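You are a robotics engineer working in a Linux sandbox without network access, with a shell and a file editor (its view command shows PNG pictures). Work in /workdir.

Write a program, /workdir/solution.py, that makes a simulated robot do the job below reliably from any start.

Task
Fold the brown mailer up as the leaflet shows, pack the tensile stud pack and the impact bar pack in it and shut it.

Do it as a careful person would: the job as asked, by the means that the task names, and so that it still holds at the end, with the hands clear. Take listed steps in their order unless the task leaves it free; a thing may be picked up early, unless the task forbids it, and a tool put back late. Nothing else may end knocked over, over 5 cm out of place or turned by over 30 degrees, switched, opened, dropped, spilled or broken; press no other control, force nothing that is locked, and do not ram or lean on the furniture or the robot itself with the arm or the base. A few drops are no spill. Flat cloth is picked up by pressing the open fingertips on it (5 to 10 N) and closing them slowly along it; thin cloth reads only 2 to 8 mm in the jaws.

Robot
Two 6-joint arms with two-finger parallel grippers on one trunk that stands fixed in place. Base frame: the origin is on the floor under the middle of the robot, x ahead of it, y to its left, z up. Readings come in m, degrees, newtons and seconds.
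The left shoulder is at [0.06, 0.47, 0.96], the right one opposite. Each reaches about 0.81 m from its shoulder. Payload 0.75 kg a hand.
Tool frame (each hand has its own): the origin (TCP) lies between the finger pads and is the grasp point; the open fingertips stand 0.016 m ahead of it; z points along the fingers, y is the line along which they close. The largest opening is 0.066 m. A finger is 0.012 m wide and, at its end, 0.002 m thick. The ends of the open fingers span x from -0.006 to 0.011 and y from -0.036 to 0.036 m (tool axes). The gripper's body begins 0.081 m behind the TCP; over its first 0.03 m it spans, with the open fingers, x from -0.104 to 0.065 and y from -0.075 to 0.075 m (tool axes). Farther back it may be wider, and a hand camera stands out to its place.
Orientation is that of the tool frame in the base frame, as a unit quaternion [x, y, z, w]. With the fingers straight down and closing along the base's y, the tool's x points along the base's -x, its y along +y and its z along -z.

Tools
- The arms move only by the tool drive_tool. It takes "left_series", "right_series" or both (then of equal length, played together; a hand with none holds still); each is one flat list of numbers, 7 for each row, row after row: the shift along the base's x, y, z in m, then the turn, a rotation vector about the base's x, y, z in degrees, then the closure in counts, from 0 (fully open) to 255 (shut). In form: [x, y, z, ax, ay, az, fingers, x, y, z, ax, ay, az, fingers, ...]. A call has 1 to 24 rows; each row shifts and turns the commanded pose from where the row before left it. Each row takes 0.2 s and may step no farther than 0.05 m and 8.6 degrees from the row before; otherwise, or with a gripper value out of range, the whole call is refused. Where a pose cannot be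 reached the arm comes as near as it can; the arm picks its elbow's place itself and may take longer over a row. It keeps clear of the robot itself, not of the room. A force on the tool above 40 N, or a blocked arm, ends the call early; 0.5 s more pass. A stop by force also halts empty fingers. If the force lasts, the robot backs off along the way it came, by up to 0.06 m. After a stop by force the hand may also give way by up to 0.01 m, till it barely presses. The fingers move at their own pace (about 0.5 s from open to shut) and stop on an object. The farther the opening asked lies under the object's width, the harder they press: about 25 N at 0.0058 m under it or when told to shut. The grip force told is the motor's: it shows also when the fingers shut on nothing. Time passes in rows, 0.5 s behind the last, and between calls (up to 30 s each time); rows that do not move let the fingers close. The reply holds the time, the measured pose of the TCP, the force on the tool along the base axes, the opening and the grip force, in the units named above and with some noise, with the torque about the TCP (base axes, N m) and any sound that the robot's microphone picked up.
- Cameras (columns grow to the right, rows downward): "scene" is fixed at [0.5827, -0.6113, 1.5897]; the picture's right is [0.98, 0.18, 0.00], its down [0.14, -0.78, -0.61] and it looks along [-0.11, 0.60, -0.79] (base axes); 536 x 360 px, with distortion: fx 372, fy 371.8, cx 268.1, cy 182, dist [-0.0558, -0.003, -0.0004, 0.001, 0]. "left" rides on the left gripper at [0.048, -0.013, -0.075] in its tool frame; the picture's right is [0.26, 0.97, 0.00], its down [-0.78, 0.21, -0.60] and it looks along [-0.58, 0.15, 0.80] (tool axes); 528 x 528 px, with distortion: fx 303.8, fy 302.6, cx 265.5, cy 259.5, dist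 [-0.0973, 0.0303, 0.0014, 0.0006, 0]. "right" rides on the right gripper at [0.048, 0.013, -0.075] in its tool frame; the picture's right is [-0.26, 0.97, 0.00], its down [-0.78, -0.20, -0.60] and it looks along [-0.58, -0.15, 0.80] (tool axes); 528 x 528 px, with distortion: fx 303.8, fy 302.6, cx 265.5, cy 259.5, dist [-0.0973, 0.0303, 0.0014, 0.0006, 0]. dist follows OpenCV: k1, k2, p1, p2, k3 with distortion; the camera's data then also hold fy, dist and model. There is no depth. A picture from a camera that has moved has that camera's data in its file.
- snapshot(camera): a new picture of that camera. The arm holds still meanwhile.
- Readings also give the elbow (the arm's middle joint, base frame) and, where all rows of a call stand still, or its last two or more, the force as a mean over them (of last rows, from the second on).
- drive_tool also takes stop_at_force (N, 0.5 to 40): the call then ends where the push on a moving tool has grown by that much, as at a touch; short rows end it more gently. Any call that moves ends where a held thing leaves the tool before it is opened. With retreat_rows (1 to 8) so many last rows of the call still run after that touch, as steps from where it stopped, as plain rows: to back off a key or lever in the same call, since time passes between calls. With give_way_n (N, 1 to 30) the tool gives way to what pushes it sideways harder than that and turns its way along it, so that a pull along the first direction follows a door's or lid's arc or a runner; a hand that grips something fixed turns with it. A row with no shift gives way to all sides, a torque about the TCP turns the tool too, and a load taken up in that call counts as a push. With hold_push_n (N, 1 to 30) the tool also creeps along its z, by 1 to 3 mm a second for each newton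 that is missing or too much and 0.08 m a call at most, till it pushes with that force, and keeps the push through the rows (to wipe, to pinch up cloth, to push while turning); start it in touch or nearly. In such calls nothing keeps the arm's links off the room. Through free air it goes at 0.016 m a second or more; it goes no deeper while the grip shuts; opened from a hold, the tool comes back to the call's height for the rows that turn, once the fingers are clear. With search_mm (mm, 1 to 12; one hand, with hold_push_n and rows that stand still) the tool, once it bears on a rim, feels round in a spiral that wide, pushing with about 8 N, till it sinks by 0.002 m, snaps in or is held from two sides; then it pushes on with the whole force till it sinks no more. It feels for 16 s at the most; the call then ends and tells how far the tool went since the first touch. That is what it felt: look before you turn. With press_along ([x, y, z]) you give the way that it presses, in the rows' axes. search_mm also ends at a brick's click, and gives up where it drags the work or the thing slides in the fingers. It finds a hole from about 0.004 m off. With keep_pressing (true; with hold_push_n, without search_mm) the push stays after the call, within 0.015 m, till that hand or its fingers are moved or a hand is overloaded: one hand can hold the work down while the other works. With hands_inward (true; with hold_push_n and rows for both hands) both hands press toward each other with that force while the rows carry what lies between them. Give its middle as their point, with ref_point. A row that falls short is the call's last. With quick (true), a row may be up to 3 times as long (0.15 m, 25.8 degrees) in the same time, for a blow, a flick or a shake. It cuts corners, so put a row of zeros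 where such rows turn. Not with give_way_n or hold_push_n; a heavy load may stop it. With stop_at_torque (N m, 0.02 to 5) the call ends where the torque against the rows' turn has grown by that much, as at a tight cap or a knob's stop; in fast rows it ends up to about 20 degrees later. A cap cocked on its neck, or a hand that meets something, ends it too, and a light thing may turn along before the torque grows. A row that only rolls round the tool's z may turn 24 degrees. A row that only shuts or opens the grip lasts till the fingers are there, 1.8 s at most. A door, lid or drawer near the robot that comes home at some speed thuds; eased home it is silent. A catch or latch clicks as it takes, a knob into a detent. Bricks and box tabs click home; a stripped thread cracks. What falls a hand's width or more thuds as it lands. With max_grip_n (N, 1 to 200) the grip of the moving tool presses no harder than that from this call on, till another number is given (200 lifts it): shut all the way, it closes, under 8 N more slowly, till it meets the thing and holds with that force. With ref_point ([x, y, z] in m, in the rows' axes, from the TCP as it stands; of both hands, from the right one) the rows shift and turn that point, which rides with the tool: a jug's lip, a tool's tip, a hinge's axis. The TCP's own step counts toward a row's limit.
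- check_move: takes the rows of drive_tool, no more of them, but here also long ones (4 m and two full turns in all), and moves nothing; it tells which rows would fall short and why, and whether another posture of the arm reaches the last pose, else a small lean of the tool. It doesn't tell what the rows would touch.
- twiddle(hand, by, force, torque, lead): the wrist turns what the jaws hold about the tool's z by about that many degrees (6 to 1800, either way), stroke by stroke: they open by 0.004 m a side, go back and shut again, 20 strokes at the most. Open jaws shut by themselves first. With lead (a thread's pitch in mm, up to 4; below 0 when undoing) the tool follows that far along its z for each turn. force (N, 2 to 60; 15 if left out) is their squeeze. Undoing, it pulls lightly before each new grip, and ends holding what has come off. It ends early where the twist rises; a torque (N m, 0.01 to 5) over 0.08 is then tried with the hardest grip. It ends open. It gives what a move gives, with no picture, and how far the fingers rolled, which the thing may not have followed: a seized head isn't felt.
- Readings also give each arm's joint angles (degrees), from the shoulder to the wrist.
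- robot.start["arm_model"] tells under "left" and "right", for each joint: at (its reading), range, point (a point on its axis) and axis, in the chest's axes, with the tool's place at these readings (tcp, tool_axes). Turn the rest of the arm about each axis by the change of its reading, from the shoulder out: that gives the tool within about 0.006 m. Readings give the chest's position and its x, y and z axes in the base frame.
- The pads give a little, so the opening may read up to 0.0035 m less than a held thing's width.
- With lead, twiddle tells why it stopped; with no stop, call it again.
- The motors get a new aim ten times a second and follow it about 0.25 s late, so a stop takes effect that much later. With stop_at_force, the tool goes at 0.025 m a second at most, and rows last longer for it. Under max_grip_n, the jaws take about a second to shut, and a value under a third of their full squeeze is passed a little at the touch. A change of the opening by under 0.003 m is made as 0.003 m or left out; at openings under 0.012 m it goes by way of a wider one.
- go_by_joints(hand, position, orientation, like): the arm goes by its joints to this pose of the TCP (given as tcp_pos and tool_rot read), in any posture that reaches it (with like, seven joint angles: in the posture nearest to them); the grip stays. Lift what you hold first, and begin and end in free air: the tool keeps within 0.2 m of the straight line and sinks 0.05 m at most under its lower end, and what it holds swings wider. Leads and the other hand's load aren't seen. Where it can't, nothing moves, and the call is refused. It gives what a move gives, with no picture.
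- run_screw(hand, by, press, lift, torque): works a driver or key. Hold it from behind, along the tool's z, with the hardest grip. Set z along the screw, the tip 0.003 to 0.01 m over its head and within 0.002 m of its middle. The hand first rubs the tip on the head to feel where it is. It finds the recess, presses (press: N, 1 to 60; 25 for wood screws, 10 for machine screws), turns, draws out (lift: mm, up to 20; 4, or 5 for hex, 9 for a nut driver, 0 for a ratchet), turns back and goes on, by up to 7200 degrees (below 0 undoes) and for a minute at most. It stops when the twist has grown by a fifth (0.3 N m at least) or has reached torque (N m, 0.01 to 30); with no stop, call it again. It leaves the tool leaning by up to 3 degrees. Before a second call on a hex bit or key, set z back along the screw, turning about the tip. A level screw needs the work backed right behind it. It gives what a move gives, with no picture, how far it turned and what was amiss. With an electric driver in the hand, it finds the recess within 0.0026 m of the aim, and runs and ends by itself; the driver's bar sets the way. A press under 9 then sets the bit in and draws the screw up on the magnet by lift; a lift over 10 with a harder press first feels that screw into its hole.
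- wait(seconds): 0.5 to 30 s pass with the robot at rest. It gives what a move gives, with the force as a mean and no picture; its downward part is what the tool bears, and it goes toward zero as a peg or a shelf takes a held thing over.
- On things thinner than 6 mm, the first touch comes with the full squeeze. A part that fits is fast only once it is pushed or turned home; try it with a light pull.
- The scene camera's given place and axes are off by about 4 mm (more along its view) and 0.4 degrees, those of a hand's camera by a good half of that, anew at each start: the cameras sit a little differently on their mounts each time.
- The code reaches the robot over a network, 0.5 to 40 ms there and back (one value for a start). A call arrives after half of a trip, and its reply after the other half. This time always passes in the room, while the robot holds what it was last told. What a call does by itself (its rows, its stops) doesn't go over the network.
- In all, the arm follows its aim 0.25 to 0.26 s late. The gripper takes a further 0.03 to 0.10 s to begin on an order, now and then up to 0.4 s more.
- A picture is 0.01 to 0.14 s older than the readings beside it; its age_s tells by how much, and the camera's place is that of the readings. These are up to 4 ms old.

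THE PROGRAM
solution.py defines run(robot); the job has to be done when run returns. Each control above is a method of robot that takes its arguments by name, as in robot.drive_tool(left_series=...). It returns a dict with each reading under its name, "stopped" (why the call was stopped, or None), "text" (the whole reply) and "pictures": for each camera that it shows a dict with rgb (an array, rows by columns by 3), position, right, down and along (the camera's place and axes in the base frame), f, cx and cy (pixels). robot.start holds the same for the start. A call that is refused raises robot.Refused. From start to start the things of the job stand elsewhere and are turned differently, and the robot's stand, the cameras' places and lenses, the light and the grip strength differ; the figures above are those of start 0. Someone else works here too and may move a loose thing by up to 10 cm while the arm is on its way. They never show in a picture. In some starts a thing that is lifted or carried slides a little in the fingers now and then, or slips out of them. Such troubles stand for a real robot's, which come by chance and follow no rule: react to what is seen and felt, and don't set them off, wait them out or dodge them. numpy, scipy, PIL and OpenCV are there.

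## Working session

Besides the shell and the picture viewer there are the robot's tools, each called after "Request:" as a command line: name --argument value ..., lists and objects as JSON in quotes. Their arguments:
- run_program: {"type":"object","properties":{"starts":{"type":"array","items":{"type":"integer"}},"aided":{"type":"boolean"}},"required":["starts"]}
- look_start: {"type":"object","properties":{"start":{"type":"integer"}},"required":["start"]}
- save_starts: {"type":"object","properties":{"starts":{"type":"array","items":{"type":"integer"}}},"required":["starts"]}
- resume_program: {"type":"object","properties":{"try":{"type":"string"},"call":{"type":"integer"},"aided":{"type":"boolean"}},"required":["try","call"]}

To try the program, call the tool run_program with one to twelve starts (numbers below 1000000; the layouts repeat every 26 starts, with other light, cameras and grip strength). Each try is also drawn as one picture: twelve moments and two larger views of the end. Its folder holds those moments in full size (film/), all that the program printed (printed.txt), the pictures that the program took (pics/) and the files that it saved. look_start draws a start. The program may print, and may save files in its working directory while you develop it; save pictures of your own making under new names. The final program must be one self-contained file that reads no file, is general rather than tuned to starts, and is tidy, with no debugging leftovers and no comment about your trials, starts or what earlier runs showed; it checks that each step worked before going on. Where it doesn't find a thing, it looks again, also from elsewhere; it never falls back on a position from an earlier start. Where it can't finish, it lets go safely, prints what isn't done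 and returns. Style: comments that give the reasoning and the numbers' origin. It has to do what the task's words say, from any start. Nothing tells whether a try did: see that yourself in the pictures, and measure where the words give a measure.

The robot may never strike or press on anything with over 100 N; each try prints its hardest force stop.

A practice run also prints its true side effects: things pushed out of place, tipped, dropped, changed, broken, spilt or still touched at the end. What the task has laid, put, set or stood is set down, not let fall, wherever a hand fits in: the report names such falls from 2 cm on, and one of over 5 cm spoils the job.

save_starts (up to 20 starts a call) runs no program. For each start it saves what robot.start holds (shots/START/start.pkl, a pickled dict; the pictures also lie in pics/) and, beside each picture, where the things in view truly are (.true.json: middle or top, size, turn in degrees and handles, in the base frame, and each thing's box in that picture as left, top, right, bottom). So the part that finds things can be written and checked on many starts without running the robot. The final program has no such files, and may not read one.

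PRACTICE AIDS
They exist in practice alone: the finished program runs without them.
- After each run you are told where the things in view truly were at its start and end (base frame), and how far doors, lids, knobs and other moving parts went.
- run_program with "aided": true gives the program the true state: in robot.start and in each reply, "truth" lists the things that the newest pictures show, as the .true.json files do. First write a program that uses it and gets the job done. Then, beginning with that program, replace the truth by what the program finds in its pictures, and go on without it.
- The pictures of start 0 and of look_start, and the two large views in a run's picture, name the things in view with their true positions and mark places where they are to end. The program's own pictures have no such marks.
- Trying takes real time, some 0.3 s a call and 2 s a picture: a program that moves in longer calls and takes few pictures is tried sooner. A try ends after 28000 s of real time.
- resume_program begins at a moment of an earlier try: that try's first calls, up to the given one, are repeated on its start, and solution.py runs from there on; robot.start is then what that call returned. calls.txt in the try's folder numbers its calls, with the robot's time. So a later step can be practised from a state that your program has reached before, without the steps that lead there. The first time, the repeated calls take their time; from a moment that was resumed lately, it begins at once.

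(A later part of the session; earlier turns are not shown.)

View /workdir/view/p559.png

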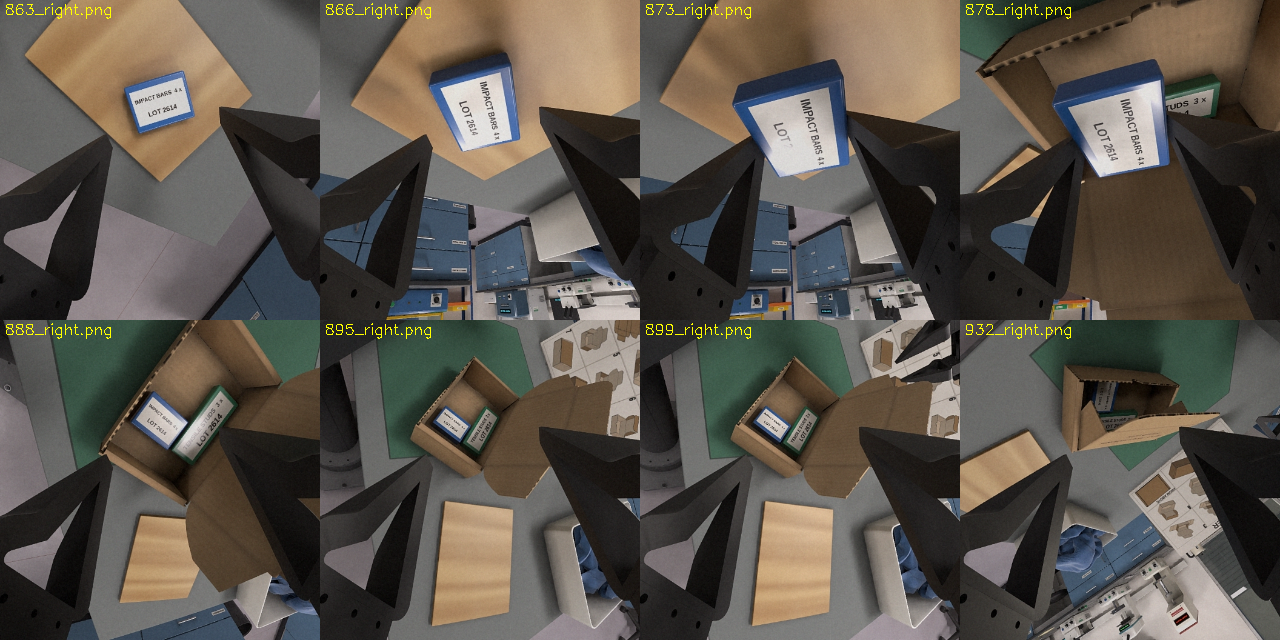

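View /workdir/view/p564.png

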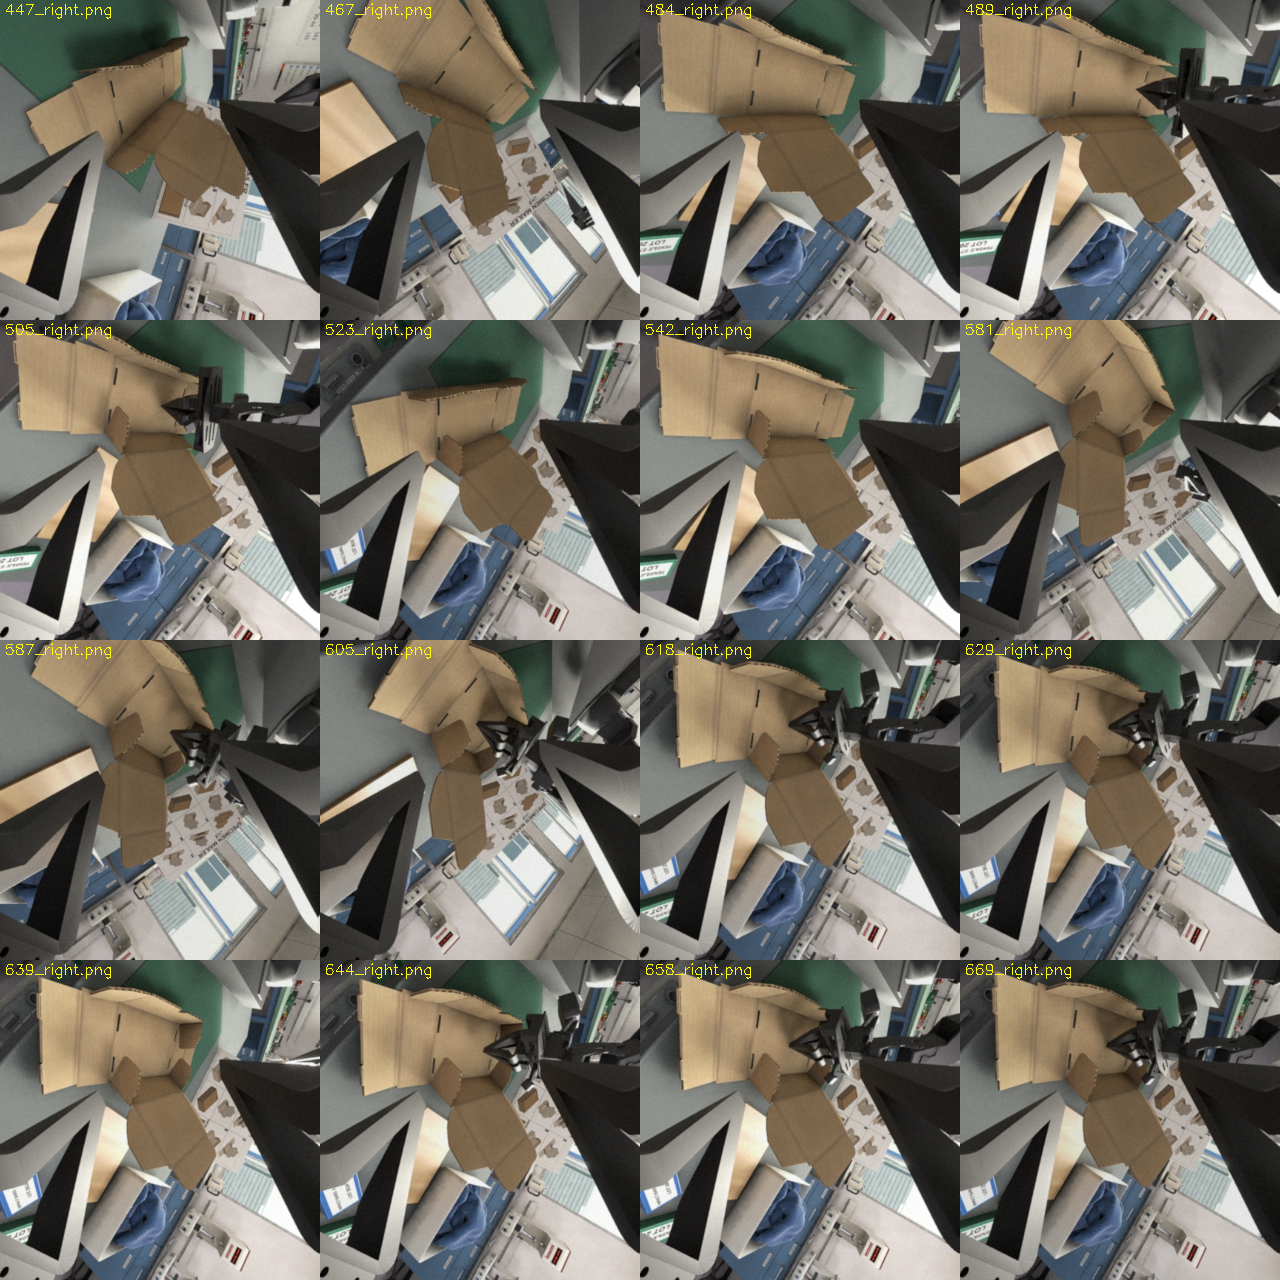

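```bash
cd /workdir; sed -n '463,680p' src/f_folding.py; sed -n '/^def track(/,/^def /p' src/e_looking.py src/d_vision.py; sed -n '478,520p' runs/123_start564/calls.txt | tr '\n' ';'; ls runs/123_start564/pics | grep png | sort -n | awk -F_ '$1>480 && $1<860' | tr '\n' ' '
```

```text
class DoubleWall:
    """The ways for one side. Its state is the angles of its three creases: outer wall, narrow top, inner wall."""

    def __init__(self, side):
        self.side, self.out, self.hinge = side, side.out, side.out * BASE_X
        self.edge = Edge((side.sign * SIDE_END, 0), side.out, (side.sign * TOP_X, 0), 51, 2.2, 9, side.walls)

    def state(self, cell):
        return [cell.angles[name] for name in self.side.walls]

    def on_inner_wall(self, outer, top, inner, along=SIDE_END - INNER_X):
        crease = arc(self.hinge, WALL_HEIGHT, outer, self.out) + arc(ZERO, INNER_X - TOP_X, outer + top, self.out)
        return arc(crease, along, outer + top + inner, self.out, SKIN)

    def under_edge(self, state, lean, depth):
        """Where the fingertip is when the free edge rests `depth` up the finger."""
        return self.on_inner_wall(*state) - arc(ZERO, depth, max(110 - lean, sum(state)), self.out)

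    def at(self, point, lean, opening=0, face=-2, force=ZERO):
        return jaws(point, self.out, lean, opening, face, False, force=force, ignore=self.side.walls + self.side.ears)

    def lift_way(self, outer, top, inner):
        """Shut fingers get under the pried edge and raise the whole side to the vertical."""
        point, out = self.under_edge((outer, top, inner), 35, 15), self.out
        point[2] = max(point[2], 1)
        way = [self.at(point + out * 8 + EZ * 70, 35), self.at(point + out * 8, 35),
               self.at(point, 35, force=-out * 1.5)]
        for angle, lean, depth in ((12, 38, 15), (27, 42, 16), (45, 44, 18), (60, 42, 20), (75, 38, 22), (90, 34, 24)):
            state = angle, top + 8, inner + 8  # the creases give elastically
            way.append(self.at(self.under_edge(state, lean, depth), lean, force=arc(ZERO, 1.4, sum(state) + 90, out)))
        return way

    def roll_way(self, outer, top, inner):
        """The inner finger's back sets the outer wall against the ears and turns the inner wall over them."""
        out = self.out
        point = self.under_edge((outer, top, inner), 38, 38) + arc(ZERO, 15, outer + top + inner - 90, out)
        way = [self.at(point + arc(ZERO, 70, 62, out), 38), self.at(point, 38)]
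        for angle, lean, opening in ((outer + 8, 38, 0), ((outer + 96) / 2, 36, 0), (88, 34, 10)):
            state = min(angle, max(outer + 8, 190 - top - inner)), top + 6, inner + 6
            way.append(self.at(self.under_edge(state, lean, 39), lean, opening,
                               force=arc(ZERO, 2, sum(state) + 113, out)))
        for angle, lean, opening in ((18, 32, 18), (35, 28, 26), (55, 24, 34), (72, 20, 38)):
            state = 92, min(max(angle, top + 6), 106 - inner), inner + 12
            way.append(self.at(self.on_inner_wall(*state, 18), lean, opening,
                               force=arc(ZERO, 4.5, sum(state) + 90 + max(60 - state[1], 0) / 2, out)))
        return way + self.descent()

    def reroll_way(self, outer, *_):
        """A wall that has sprung open is still curled, so the outer finger only has to set it upright."""
        def behind(angle, gap=0):
            return arc(self.hinge, 50, angle, self.out, SKIN + gap)

        way = [self.at(behind(outer, 7) + arc(ZERO, back, 56, self.out), 38, 54, .5) for back in (70, 0)]
        for angle, lean, opening, force in ((62, 36, 52, 1.5), (76, 28, 46, 2), (91, 20, 36, 3)):
            way.append(self.at(behind(max(angle, outer + 5)), lean, opening, .5,
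                               arc(ZERO, force, angle + 90, self.out)))
        return way + self.descent()

    def descent(self):
        """The jaws go down astride the wall, and the inner finger takes the inner wall along."""
        return [self.at(self.out * x + EZ * z, lean, 36, -.1, -EZ * force)
                for x, z, lean, force in ((72, 46, 14, 4), (69, 35, 8, 3), (67, 23, 3, 2), (66, 12, 0, 0))]


def brace_way(side, states):
    """Open fingers lie across the sloping corners of a side's two ears. A state gives the angles of the front and the
    back wall, the height above the corners and the force."""
    choices = [(lean, flip) for lean in (48, 54, 60) for flip in (1, -1)]
    turns = np.array([frame(-side.out * sin(lean) - EZ * cos(lean), EY * flip) for lean, flip in choices])
    tips = [(14.3, 0, 0) if R[2, 0] < 0 else (-7.2, 0, 0) for R in turns]  # the fingers' lower flank

    def at(front, back, height, force):
        a, b = [arc(side.out * EAR_X + out * BASE_Y, 48.8, angle, out, -44)
                for out, angle in ((-EY, front), (EY, back))]
        slope = np.degrees(np.arctan2((b - a)[2], (b - a)[1]))
        return Waypoint((a + b) / 2 + EZ * height, rot(EX * slope) @ turns, min(OPEN, norm(b - a) - 16), tips,
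                        cost=[((lean - 54) / 6) ** 2 for lean, _ in choices], ignore=side.ears, force=-EZ * force)

    return [at(*state) for state in states]


def brace(cell, side):
    """Holds the front and back wall by this side's ears. They have to stand at 85 to 90 degrees, or the inner wall of
    the other side can't pass between them."""
    def walls():
        return vec(cell.angles['front'], cell.angles['back'])

    hand, goal = Hand(cell, side.hand), 87.3
    states = [(*walls(), height, force) for height, force in ((70, 0), (9, 0), (0, 4), (0, 10))]
    route = hand.plan(brace_way(side, states + [(goal, goal, 0, 10)]), rigid=True)
    hand.arrive(route[:2])
    hand.follow(route[2:4], 12, hold=2)
    for _ in range(4):
        look(cell, hands=[hand.other.name], move=False, doubts=dict(front=3., back=3.))
        error = abs(walls() - goal).max()
        if error < 1.5:
            return
        states = [(*angles, 0, 10) for angles in np.linspace(walls(), goal, int(error / 3) + 2)]
        now, *ahead = [Station(cell, waypoint, route[0].index) for waypoint in brace_way(side, states)]
        seat, wider = inverse(now.pose) @ hand.arm.goal, hand.arm.goal_opening - now.opening
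        hand.move(*[Goal(s.pose @ seat, s.force, np.clip(s.opening + wider, 0, OPEN)) for s in ahead], speed=12, hold=3)
        cell.angles.update(front=goal, back=goal)


UPRIGHT_WALLS = dict(back=(70, 94), front=(70, 94))


def clicked(cell):
    return cell.clicks >= 2 * len(cell.latched) + 2  # two tabs a side


def roll_side(cell, side):
    hand, wall, first = Hand(cell, side.hand), DoubleWall(side), not cell.latched
    if not first or cell.angles[side.outer] < 28:
        prying = hand.plan(wall.edge.way(), rigid=True, avoid=())
        later = hand.plan(wall.lift_way(0, 2, 16), avoid=())
        if not first:  # the other side keeps the walls square, so holding the base is enough for the roll too
            later += hand.plan(wall.roll_way(42, 3, 18), avoid=())
        hold_down(hand.other, [(-side.sign * x, 0, x / 30) for x in (0, 25, 50, 65)], hand.room_for(prying + later), 18)

    def pry_side():
        pry(hand, prying, wall.edge)
        cell.angles.update({side.top: 2, side.inner: 14})
        look(cell, {side.inner: (-2, 34)}, [hand.name])

    def lift_side():
        lifting = hand.plan(wall.lift_way(*wall.state(cell)))
        hand.arrive(lifting[:2])
        hand.follow(lifting[2:])
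        cell.angles[side.outer] = 42
        hand.follow(lifting[-2:-6:-1], 60, loaded=False)
        hand.leave(side.out * 30 + EZ * 60)
        look(cell, {side.outer: (0, 60), side.inner: (0, 40)}, [hand.name], focus=('front', 'back') * first)

    repeat_until(lambda: wall.on_inner_wall(*wall.state(cell))[2] > 8, pry_side, 5, 'the side stays flat')
    repeat_until(lambda: cell.angles[side.outer] >= 28, lift_side, 2, 'the outer wall stays flat')
    if first:
        if cell.holder:
            hand.other.leave()
        brace(cell, LEFT if side is RIGHT else RIGHT)
    state = wall.state(cell)
    route = hand.plan((wall.reroll_way if sum(state[1:]) > 70 else wall.roll_way)(*state))
    hand.arrive(route[:2])
    hand.follow(route[2:-5], 35, turn=15)
    hand.follow(route[-5:-4], 25, turn=15)
    if not first:
        attempt(hand.other.leave)  # it stands where the inner wall comes down
    hand.follow(route[-4:], 25, turn=15)
    cell.angles.update(side.rolled)
    squeeze_side(cell, side, braced=first)


def squeeze_side(cell, side, braced=False):
    """The jaws are astride the double wall, which is 9 mm thick when shut. They squeeze its foot till the tabs reach
    their slots; where that doesn't click, they take hold of it and draw it down."""
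    hand = Hand(cell, side.hand)
    cell.holder, hand.arm.point = None, TIP
    if braced:
        attempt(hand.other.to, hand.other.point + EZ * 4, ZERO, speed=20)
    hand.grip(4.5)
    for tries_left in (3, 2, 1, 0):
        hand.grip(15, 2)
        hand.to((*hand.point[:2], 18), speed=30)
        if clicked(cell) or not tries_left:
            break
        hand.grip(8)
        hand.to((*hand.point[:2], 3), speed=15, hold=1)
    hand.to(hand.aim + EZ * 6, opening=34)
    hand.leave((0, 0, 60))
    if braced:
        hand.other.leave((0, 0, 40))
    look(cell, UPRIGHT_WALLS, slack=18, either=(side.rolled, side.sprung))


def press_tabs(cell, side):
    """Presses on the narrow top of a wall that stands but hasn't clicked."""
    hand, turns = Hand(cell, side.hand), turns_within(32)
    cost = (1 + turns[:, 2, 2]) * 60 + turns[:, 1, 0] ** 2 * 2
    for y, force in ((0, 12), (-30, 15), (30, 15)):
        if clicked(cell):
            break
        top = vec(side.sign * 94, y, WALL_HEIGHT + SKIN)
        route = hand.plan([Waypoint(top, turns, normal=-EZ, back=back, cost=cost, touch=CREASES * (back == 0))
                           for back in (45, 8, 0)], rigid=True)
        hand.arrive(route[:2])
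        hand.follow(route[2:], 15)
        hand.to(route[2].point, -EZ * force, hold=3)
        hand.leave((0, 0, 30))
    look(cell, {**UPRIGHT_WALLS, 'lid': (-40, 10)}, either=(side.rolled,) + (side.sprung,) * (not clicked(cell)))


def latch_side(cell, side):
    if cell.angles[side.outer] < 80:
        roll_side(cell, side)
    else:
        hand, wall = Hand(cell, side.hand), DoubleWall(side)
        route = hand.plan([wall.at(side.out * 95 + EZ * z, 0, 38, 0) for z in (95, 60, 13)], rigid=True)
        hand.arrive(route[:2])
        glance(cell, hand.other.name)
        hand.follow(route[2:], 30)
        squeeze_side(cell, side)
    need(cell.angles[side.outer] > 80, 'the side wall has sprung open')
    if not clicked(cell):
        press_tabs(cell, side)
    cell.tab_presses += 1
    # A wall that still stands after three rounds of this is latched, even if a click went unheard.
    if clicked(cell) or (cell.tab_presses > 2 and cell.angles[side.outer] > 80):
        cell.latched.add(side.hand)
        cell.clicks, cell.tab_presses = 2 * len(cell.latched), 0
        cell.angles.update(dict.fromkeys(side.ears, 90.))


def track(mailer, cameras, ranges, doubts, either=()):
    """Fits the mailer: first the panels whose creases are about known, then the others one by one, then all."""
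    mailer.unknown = [name for state in either or [ranges] for name in state]
    fit(mailer, cameras, sliding(10, 10 / 3), (9, 6, 4, 3), doubts)
    mailer.unknown = []

    def borne_out(state):
        mailer.angles.update(state)
        return support(mailer, cameras, next(iter(state)), 2.5)

    if either:
        state = max(either, key=borne_out)
        mailer.angles.update(state)
        if state is not either[0]:  # a side wall that has sprung open: its narrow top is too small to be scanned
            outer, _, inner = state
            ranges = {**ranges, **{name: (state[name] - 24, state[name] + 24) for name in (outer, inner)}}
    for name in CREASES:
        if name in ranges:
            scan_crease(mailer, cameras, name, *ranges[name])
    return fit(mailer, cameras, sliding(3, 1), (4, 3, 2, 2), {**doubts, **dict.fromkeys(ranges, 5.)})


def seek_mailer(cell, camera):
478 953.2 s wait;479 953.2 s snapshot;480 953.3 s snapshot;481 953.4 s snapshot;482 960.7 s drive_tool;483 966.1 s drive_tool;484 968.9 s drive_tool;485 969.8 s drive_tool;486 970.5 s drive_tool;487 971.3 s drive_tool;488 971.3 s snapshot;489 971.4 s snapshot;490 972.6 s drive_tool;491 975.5 s drive_tool;492 977.5 s drive_tool;493 978.8 s drive_tool;494 980.6 s drive_tool;495 983.9 s drive_tool;496 987.5 s drive_tool;497 988.5 s wait;498 988.6 s snapshot;499 988.6 s snapshot;500 988.7 s snapshot;501 1000.6 s drive_tool;502 1002.3 s drive_tool;503 1003.5 s drive_tool;504 1003.5 s snapshot;505 1003.6 s snapshot;506 1004.8 s drive_tool;507 1005.7 s drive_tool;508 1006.6 s drive_tool;509 1011.2 s drive_tool;510 1013.0 s drive_tool;511 1013.7 s drive_tool;512 1017.1 s drive_tool;513 1018.0 s drive_tool;514 1019.2 s drive_tool;515 1019.9 s drive_tool;516 1040.5 s wait;517 1043.0 s drive_tool;518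 1044.8 s drive_tool;519 1047.7 s drive_tool;520 1048.8 s wait;483_left.png 484_right.png 485_scene.png 489_right.png 490_scene.png 505_right.png 506_scene.png 522_left.png 523_right.png 524_scene.png 531_left.png 532_scene.png 541_left.png 542_right.png 543_scene.png 547_left.png 548_scene.png 564_left.png 565_scene.png 580_left.png 581_right.png 582_scene.png 587_right.png 588_scene.png 605_right.png 606_scene.png 618_right.png 619_scene.png 629_right.png 630_scene.png 638_left.png 639_right.png 640_scene.png 644_right.png 645_scene.png 658_right.png 659_scene.png 669_right.png 670_scene.png 678_left.png 679_right.png 680_scene.png 685_left.png 686_scene.png 698_left.png 699_right.png 700_scene.png 704_right.png 705_scene.png 717_right.png 718_scene.png 726_right.png 727_scene.png 735_left.png 736_right.png 737_scene.png 742_left.png 743_scene.png 753_left.png 754_right.png 755_scene.png 759_right.png 760_scene.png 774_right.png 775_scene.png 786_right.png 787_scene.png 795_left.png 796_right.png 797_scene.png 802_right.png 803_scene.png 813_left.png 814_right.png 815_scene.png 820_right.png 821_scene.png 834_right.png 835_scene.png 843_right.png 844_scene.png 852_left.png 853_right.png 854_scene.png 
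```

```bash
cd /workdir; sed -n '/^class Cell/,/^class /p' src/b_robot.py | head -190; sed -n '/^class Camera/,/^class /p' src/*.py | head -70; cat runs/123_start564/pics/523_right.json
```

```text
class Cell:
    def __init__(self, robot):
        self.robot = robot
        self.arms = {hand: Arm(hand, robot.start) for hand in HANDS}
        self.scene_correction = IDENTITY  # leads from the scene camera's given pose to its calibrated one
        self.box = upright((0, 0, BENCH_HEIGHT), 0)
        self.angles = dict.fromkeys(CREASES, 0.)
        self.mat = self.board = self.board_home = None  # poses of their top faces
        self.board_pushed = ZERO
        self.packs = []
        self.latched = set()  # the sides whose tabs are home, by their hands
        self.clicks = 0
        self.tab_presses = 0
        self.lid_pressed = False
        self.holder = None  # the hand that holds the mailer while the other works, and its downward push
        self.carrying = False
        # After a stop by force the step goes on more gently, after a row that fell short with wider margins.
        self.ease, self.wariness = 1., 0

    def lying_at(self, x, y, yaw):
        return upright((x, y, self.box[2, 3]), yaw)

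    def angles_with(self, changes):
        return {**self.angles, **changes}

    def tall_things(self):
        """The leaflet's stand rises from just behind the mat and leans back by 25 degrees."""
        if self.mat is None:
            return []
        return [Solid(self.mat @ pose(rot(-25 * EX), (0, 216, 0)) @ shift((0, 50, 148)), vec(300, 50, 150))]

    def low_things(self):
        if self.board is None:
            return []
        board = Solid(self.board @ shift(-EZ * BOARD_SIZE / 2), BOARD_SIZE / 2)
        return [board] + [pack.solid for pack in self.packs if pack.seen and not pack.packed]

    def call(self, control, **arguments):
        reply = getattr(self.robot, control)(**arguments)
        if 'left_tcp_pos' in reply:
            for arm in self.arms.values():
                arm.read(reply)
        self.clicks += sum(line.count('click') for line in reply['text'].split('\n') if line.startswith('heard'))
        return reply

    def wait(self, seconds):
        self.call('wait', seconds=seconds)

    def drive(self, rows, **options):
        """Plays each hand's rows (commanded pose, closure), cut into steps and calls of the allowed size."""
        paths = {hand: [(self.arms[hand].sent, 0)] for hand in rows}
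        length = 0
        for row in zip(*rows.values()):
            steps = np.array([difference(path[-1][0], T) for path, (T, _) in zip(paths.values(), row)])
            parts = int(max(norm(steps[:, :3], axis=1).max() / ROW_SHIFT, norm(steps[:, 3:], axis=1).max() / ROW_TURN))
            parts += 1
            length += parts
            for path, (T, closure) in zip(paths.values(), row):
                path += [(between(path[-1][0], T, (k + 1) / parts), closure) for k in range(parts)]
        for first in range(0, length, ROWS_PER_CALL):
            last = min(first + ROWS_PER_CALL, length)
            series = {hand + '_series': self.series(path[first:last + 1]) for hand, path in paths.items()}
            reply = self.call('drive_tool', **series, **options)
            for hand, path in paths.items():
                self.arms[hand].sent = path[last][0]
            left_over = self.after_stop(reply, paths, first, length) or self.after_shortfall(reply, paths, first)
            if left_over:
                return self.drive(left_over, **options)

    @staticmethod
    def series(path):
        return [float(x) for (A, _), (B, closure) in zip(path, path[1:])
                for x in (*(difference(A, B) / (1000, 1000, 1000, 1, 1, 1)).round(7), closure)]

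    def after_stop(self, reply, paths, first, length):
        """Card that slides out from between the jaws also stops a call; then the remaining rows are returned."""
        reason = reply['stopped']
        if not reason:
            return None
        for arm in self.arms.values():
            arm.halt()
        if 'held thing' in reason and not self.carrying:
            k = min(first + int(re.search(r'row (\d+)', reason)[1]) + 1, length)
            return {hand: paths[hand][k:] if hand in paths else [arm.same_row()] * (length + 1 - k)
                    for hand, arm in self.arms.items()}
        for arm in self.arms.values():
            arm.rest()
        self.ease = max(.7, self.ease * .87)
        raise Setback(reason.split(';')[0])

    def after_shortfall(self, reply, paths, first):
        """A row that falls short ends its call. Near a joint limit that is slight, and the remaining rows follow."""
        shortfalls = re.findall(r'(left|right) hand out of reach[^(]*\(row (\d+): ([^;]*); '
                                r'short by ([\d.]+) m and ([\d.]+) deg', reply['text'])
        if not shortfalls:
            return None
        k = first + int(shortfalls[0][1])
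        for hand, path in paths.items():
            self.arms[hand].sent = path[k][0]
        slight = True
        for hand, _, why, metres, degrees in shortfalls:
            arm = self.arms[hand]
            back = difference(arm.sent, paths[hand][k - 1][0])
            way, turn = (v * min(1, most / (norm(v) + 1e-9))
                         for v, most in ((back[:3], float(metres) * 1000), (back[3:], float(degrees))))
            arm.sent, arm.adrift = pose(rot(turn) @ arm.sent[:3, :3], arm.sent[:3, 3] + way), True
            slight &= 'posture' in why and float(metres) < .004 and float(degrees) < 7
        if slight:
            return {hand: path[k + 1:] for hand, path in paths.items()}
        for hand in paths:
            self.arms[hand].rest()
        self.wariness = min(self.wariness + 6, 12)
        raise Setback('a row fell short: ' + shortfalls[0][2])

    def move(self, goals, speed=150., turn=30., hold=0, free=False):
        """Moves each hand's working point straight from goal to goal. `free` says that it ends touching nothing."""
        rows = {hand: [] for hand in goals}
        for leg in zip(*goals.values()):
            legs = [(self.arms[hand], self.arms[hand].goal, goal) for hand, goal in zip(goals, leg)]
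            seconds = max(max(norm(apply(goal.pose, TIP) - apply(start, TIP)) / speed,
                              norm(difference(start, goal.pose)[3:]) / turn) for _, start, goal in legs)
            count = max(1, int(np.ceil(seconds / ROW_TIME - 1e-6)))
            for arm, start, goal in legs:
                push, closure, point = arm.push, arm.closure, shift(arm.point)
                for share in np.arange(1, count + 1) / count:
                    if goal.force is not None:
                        arm.push = push + share * (self.box[:3, :3] @ goal.force - push)
                    if goal.opening is not None:
                        arm.closure = closure + share * (closure_for(goal.opening) - closure)
                    T = between(start @ point, goal.pose @ point, share) @ inverse(point)
                    rows[arm.hand].append(arm.row_to_pose(T))
                    if self.holder and self.holder[0] not in goals:
                        # The holder takes up most of the sideways push, and the mat's friction the rest.
                        holder = self.arms[self.holder[0]]
                        holder.push = -EZ * self.holder[1] - .7 * arm.push * LEVEL
                        rows.setdefault(holder.hand, []).append(holder.row())
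        self.drive({hand: row + [self.arms[hand].same_row()] * hold for hand, row in rows.items()})
        if free:
            for hand in goals:
                self.arms[hand].learn()

    def anchor(self, hand):
        """Rows are relative, so a doubt about the commanded pose stays until go_by_joints sets it outright."""
        arm = self.arms[hand]
        here = arm.reported
        for way in (EZ * 15, -here[:3, 2] * 30, (EZ + unit(SHOULDER[hand] - here[:3, 3])) * 30):
            T = shift(way) @ here
            try:
                self.call('go_by_joints', hand=hand, position=(T[:3, 3] / 1000).tolist(),
                          orientation=Rotation.from_matrix(T[:3, :3]).as_quat().tolist(),
                          like=np.insert(arm.q, 2, 0).tolist())
            except self.robot.Refused:
                continue
            return arm.anchor(T)

    def hand_camera(self, hand, T, opening=OPEN):
        """A hand's camera with the tool at T, and what hides its view."""
        arm, other = self.arms[hand], self.arms[OTHER[hand]]
        camera = copy.copy(arm.camera)
        camera.hand, camera.pose = hand, T @ arm.camera_mount
        camera.clear_pixels = pixels_beside_fingers(camera, T, opening)
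        camera.blockers = swept_balls(other, [(other.pose, other.opening)])
        return camera

    def snapshot(self, name):
        picture = self.call('snapshot', camera=name)['pictures'][name]
        if name in self.arms:
            arm = self.arms[name]
            camera = self.hand_camera(name, arm.pose, arm.opening)
            camera.q = arm.q
        else:
            camera = Camera(picture)
            camera.pose = self.scene_correction @ camera.pose
            camera.blockers = np.vstack([swept_balls(arm, [(arm.pose, arm.opening)]) for arm in self.arms.values()])
        camera.image = cv2.GaussianBlur(picture['rgb'].astype(np.float32), (0, 0), .7)  # against the grain
        return camera


class Camera:
    """A camera's place and lens and, after a snapshot, its picture."""

    def __init__(self, picture):
        axes = np.column_stack([picture['right'], picture['down'], picture['along']])
        self.pose = pose(nearest_rotation(axes), np.array(picture['position']) * 1000)
        self.size = np.array(picture['rgb'].shape[1::-1])
        self.focal, self.centre = vec(picture['f'], picture.get('fy', picture['f'])), vec(picture['cx'], picture['cy'])
        self.distortion = picture.get('dist', np.zeros(5))
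        self.hand = self.q = self.image = self.clear_pixels = None
        self.blockers = np.zeros((0, 4))  # balls of the arms that may stand in the view

    @property
    def eye(self):
        return self.pose[:3, 3]

    def project(self, points):
        P = apply(inverse(self.pose), points)
        x, y = np.moveaxis(P[..., :2] / np.maximum(P[..., 2:], 1e-3), -1, 0)
        k1, k2, p1, p2, k3 = self.distortion
        r = np.minimum(x * x + y * y, 2.5)  # far outside the picture the polynomial would fold back
        radial = 1 + k1 * r + k2 * r * r + k3 * r ** 3
        return np.stack([x * radial + 2 * p1 * x * y + p2 * (r + 2 * x * x),
                         y * radial + 2 * p2 * x * y + p1 * (r + 2 * y * y)], -1) * self.focal + self.centre

    def colours(self, pixels):
        pixels = np.float32(pixels)
        return cv2.remap(self.image, pixels[..., 0], pixels[..., 1], cv2.INTER_LINEAR, borderMode=cv2.BORDER_REPLICATE)

    def covers(self, points):
        """Which points lie in the picture, and neither behind the hand's own fingers nor under the trunk's plate."""
        pixels = self.project(points)
        seen = ((pixels > 4) & (pixels < self.size - 5)).all(-1) & ((points - self.eye) @ self.pose[:3, 2] > 20)
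        if self.clear_pixels is not None:
            pixels = np.clip(pixels, 0, self.size - 1).astype(int)
            seen &= self.clear_pixels[pixels[..., 1], pixels[..., 0]] > 0
        return seen & (points[..., 0] > PLATE_EDGE - 15)

    def blocked(self, points):
        rays, balls = points - self.eye, self.blockers[:, :3] - self.eye
        length = norm(rays, axis=1)[:, None]
        along = rays @ balls.T / length
        return ((along > 0) & (along < length) & ((balls ** 2).sum(1) - along ** 2 < self.blockers[:, 3] ** 2)).any(1)


def pixels_beside_fingers(camera, tool, opening):
    """A mask of what a hand camera's own fingers leave free, with 7 pixels to spare."""
    # Cuts through a finger, each with its z, its span of x and its thickness.
    sections = ((17, (-1, 10.5), 3), (-12, (-13, 16), 14), (-48, (-28, 24), 28), (-75, (-28, 24), 28))
    corners = vec(*[(x, y + opening / 2, z) for z, xs, thickness in sections for x in xs for y in (-1, thickness)])
    body = np.linspace(corners[:, None], corners[None], 9).reshape(-1, 3)
    mask = np.ones(camera.size[::-1], np.uint8)
    for sign in (1, -1):
        points = apply(tool, body * (1, sign, 1))
        local = apply(inverse(camera.pose), points)
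        ahead = local[:, 2] > .5 * np.hypot(local[:, 0], local[:, 1])
        cv2.fillConvexPoly(mask, cv2.convexHull(np.int32(camera.project(points[ahead]))), 0)
    return cv2.erode(mask, np.ones((15, 15), np.uint8))


def border(outline, step, hole=False):
    """Points along a polygon's sides, each followed by its outward normal."""
    sign = np.sign(cv2.contourArea(np.float32(outline), True)) * (-1 if hole else 1)
    rows = []
    for a, b in zip(outline, np.roll(outline, -1, 0)):
        along, count = unit(b - a) * sign, max(1, round(norm(b - a) / step))
        rows += [(*(a + (b - a) * (i + .5) / count), 0, along[1], -along[0], 0) for i in range(count)]
    return np.array(rows)


{"position": [0.2882, -0.2613, 0.9646], "right": [-0.2021, 0.5609, 0.8028], "down": [0.8675, -0.278, 0.4126], "along": [0.4546, 0.7798, -0.4304], "f": 303.8, "cx": 265.5, "cy": 259.5, "fy": 302.6, "dist": [-0.0973, 0.0303, 0.0014, 0.0006, 0], "model": "radial", "age_s": 0.038}
```

```bash
cd /workdir; sed -n '/^def scan_crease(/,/^def /p;/^def support(/,/^def /p;/^def fit(/,/^def /p;/^def sliding(/,/^def /p;/^def go_to_lookout(/,/^def /p;/^def search(/,/^def /p' src/d_vision.py src/e_looking.py; ls dev; grep -n "LOOKOUT" src/*.py | head
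```

```text
def fit(model, cameras, spread, spans, creases=None):
    """Moves the model onto the edges in the pictures, and returns the share of its silhouette that is met.

    `spread` is the doubt about its three shifts and three turns, and `creases` that about each crease. Each round
    seeks the edges within the next of `spans` (pixels) and solves a least-squares problem that discounts outliers.
    """
    doubt = np.r_[spread, [(creases or {}).get(name, 1e-3) for name in model.creases]] + 1e-3
    moved = np.zeros(len(doubt))
    for span in spans:
        matches = list(filter(None, (match_edges(model, camera, span) for camera in cameras)))
        if not matches:
            model.edges_seen = model.edges_met = 0
            return 0.
        J, silhouette, found, offset = map(np.concatenate, zip(*matches))
        trust = found * np.where(silhouette, 1, .4) / max(1, span / 4) ** 2 / 4
        step = np.zeros(len(doubt))
        for k in range(6):
            weighted = J.T * trust / (1 + ((offset - J @ step) / max(.6, span / (2 + k))) ** 2)
            information = weighted @ J + np.diag(doubt ** -2)
            step = np.linalg.solve(information, weighted @ offset - moved / doubt ** 2)
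        moved += step
        model.pose = pose(rot(step[3:6]) @ model.pose[:3, :3], model.pose[:3, 3] + step[:3])
        model.angles.update({name: model.angles[name] + turn for name, turn in zip(model.creases, step[6:])})
        model.covariance = np.linalg.inv(information)
        model.edges_seen = silhouette.sum()
        model.edges_met = (silhouette & found & (abs(offset - J @ step) < 1.5)).sum()
    return model.edges_met / max(model.edges_seen, 20)


def sliding(mm, degrees=3.):
def sliding(mm, degrees=3.):
    """The doubt about the pose of a thing that lies flat."""
    return mm, mm, 0, 0, 0, degrees


def support(mailer, cameras, crease, span=1.):
def support(mailer, cameras, crease, span=1.):
    """How well the pictures bear out the panels that a crease carries.

    An edge that isn't there counts against them, and more so if there isn't even card where they should be. The scene
    camera counts less, since at its resolution any edge has others close by.
    """
    total = 0.
    for camera in cameras:
        seen = sights(mailer, camera, crease)
        if seen:
            _, like, steep = profiles(mailer, camera, seen, span)
            edge = np.minimum(like, np.clip(steep / np.where(seen.silhouette, .035, .04)[:, None], 0, 1)).max(1)
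            bare = hue(camera.colours((seen.pixels - 3 * seen.normals)[None])[0], mailer.tint) < .05
            total += (edge - .4 - 1.2 * bare).sum() * (1 if camera.hand else .4)
    return total


def scan_crease(mailer, cameras, crease, low, high, step=2.):
def scan_crease(mailer, cameras, crease, low, high, step=2.):
    """Sets a crease to the angle that is borne out best, leaning slightly to the one expected."""
    expected = mailer.angles[crease]

    def score(angle):
        mailer.angles[crease] = angle
        return support(mailer, cameras, crease) - ((angle - expected) / 25) ** 2

    mailer.angles[crease] = max(np.arange(low, high + .1, step), key=score)


def silhouette_scores(model, camera, T, margin, samples):
def search(model, camera, places, margin, samples=160):
    """Puts the model at the best of these places (rows of x, y, yaw), and returns its score there."""
    T = poses(spin(EZ, places[:, 2]), places * LEVEL + model.pose[:3, 3] * EZ)
    scores = silhouette_scores(model, camera, T, margin, samples)
    model.pose = T[scores.argmax()]
    return scores.max()


def place_of(T):
def go_to_lookout(cell, hand, focus):
    """Of a dozen handy views from the hand's own side, takes the one that tells most."""
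    arm = cell.arms[hand]
    T, q, cost = view_poses(cell, hand, apply(cell.box, (0, 25, 35)), (300, 370), 110)
    cost += norm((T - PARK[hand])[:, :3, 3], axis=1) / 40 + (abs(q - arm.q_goal) * (1, 1, 1, 1, 1, .7)).max(1) / 50
    eyes, rank, options = (T @ arm.camera_mount)[:, :3, 3], cost.copy(), []
    for _ in range(12):
        i = rank.argmin()
        options.append((cost[i] + doubt_after(cell, cell.hand_camera(hand, T[i]), focus), i))
        rank[norm(eyes - eyes[i], axis=1) < 50] += 3
        rank[i] = np.inf
    Hand(cell, hand).travel(T[min(options)[1]], OPEN)


def track(mailer, cameras, ranges, doubts, either=()):
boards.pkl
boardtrack.py
bot.py
cal1.py
cal2.py
cal3.py
col.py
dry.py
dry2.py
dry3.py
dry4.py
dry5.py
drylib.py
e1.py
e10.py
e11.py
e12.py
e13.py
e14.py
e15.py
e16.py
e17.py
e18.py
e19.py
e2.py
e20.py
e21.py
e22.py
e23.py
e24.py
e25.py
e26.py
e3.py
e30.py
e31.py
e32.py
e33.py
e34.py
e35.py
e36.py
e37.py
e38.py
e39.py
e4.py
e40.py
e41.py
e42.py
e43.py
e44.py
e45.py
e46.py
e47.py
e48.py
e5.py
e50.py
e51.py
e52.py
e53.py
e54.py
e55.py
e56.py
e57.py
e58.py
e59.py
e6.py
e7.py
e8.py
e9.py
edge.py
geo.py
handview.py
id1.py
id2.py
id3.py
id4.py
id5.py
inside.py
job.py
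lib0.py
look.py
maps.py
maps2.py
maps3.py
mats.pkl
mont.py
off.py
ops.py
outline.py
p18.py
packs.py
pg.py
plan.py
plan2.py
prim.py
probe.py
regress.py
relook.py
res.py
resume.py
see.py
stage.py
t1.py
util.py
```

```bash
cd /workdir; python - <<'E'
import cv2,numpy as np
T=[]
for f in ['484_right','505_right','523_right','542_right']:
    im=cv2.imread(f'runs/123_start564/pics/{f}.png')[0:260,0:400]; im=cv2.resize(im,(640,416)); cv2.putText(im,f,(4,14),0,.5,(0,255,255),1); T.append(im)
for f in ['506_scene','524_scene']:
    im=cv2.imread(f'runs/123_start564/pics/{f}.png')[120:290,150:410]; im=cv2.resize(im,(640,416)); cv2.putText(im,f,(4,14),0,.5,(0,255,255),1); T.append(im)
cv2.imwrite('view/e564.png',np.vstack([np.hstack(T[i:i+2]) for i in (0,2,4)]))
E
sed -n '440,530p' runs/123_start564/calls.txt | sed 's/drive_tool/d/;s/snapshot/S/' | tr '\n' ';'
```

```text
440 838.4 s wait;441 838.5 s S;442 838.5 s S;443 838.6 s S;444 853.1 s d;445 854.6 s d;446 855.8 s d;447 855.8 s S;448 855.9 s S;449 857.1 s d;450 858.0 s d;451 859.0 s d;452 862.9 s d;453 864.6 s d;454 867.9 s d;455 868.8 s d;456 870.0 s d;457 870.7 s d;458 891.2 s wait;459 893.8 s d;460 895.6 s d;461 899.5 s d;462 900.5 s wait;463 900.6 s S;464 900.6 s S;465 907.9 s d;466 909.4 s d;467 913.4 s d;468 914.4 s d;469 915.3 s d;470 916.1 s d;471 936.6 s wait;472 939.0 s d;473 940.7 s d;474 942.5 s d;475 945.4 s d;476 950.9 s d;477 952.2 s d;478 953.2 s wait;479 953.2 s S;480 953.3 s S;481 953.4 s S;482 960.7 s d;483 966.1 s d;484 968.9 s d;485 969.8 s d;486 970.5 s d;487 971.3 s d;488 971.3 s S;489 971.4 s S;490 972.6 s d;491 975.5 s d;492 977.5 s d;493 978.8 s d;494 980.6 s d;495 983.9 s d;496 987.5 s d;497 988.5 s wait;498 988.6 s S;499 988.6 s S;500 988.7 s S;501 1000.6 s d;502 1002.3 s d;503 1003.5 s d;504 1003.5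 s S;505 1003.6 s S;506 1004.8 s d;507 1005.7 s d;508 1006.6 s d;509 1011.2 s d;510 1013.0 s d;511 1013.7 s d;512 1017.1 s d;513 1018.0 s d;514 1019.2 s d;515 1019.9 s d;516 1040.5 s wait;517 1043.0 s d;518 1044.8 s d;519 1047.7 s d;520 1048.8 s wait;521 1048.8 s S;522 1048.9 s S;523 1054.6 s d;524 1056.1 s d;525 1059.5 s d;526 1060.8 s d;527 1062.0 s d;528 1062.7 s d;529 1083.3 s wait;530 1085.6 s d;
```

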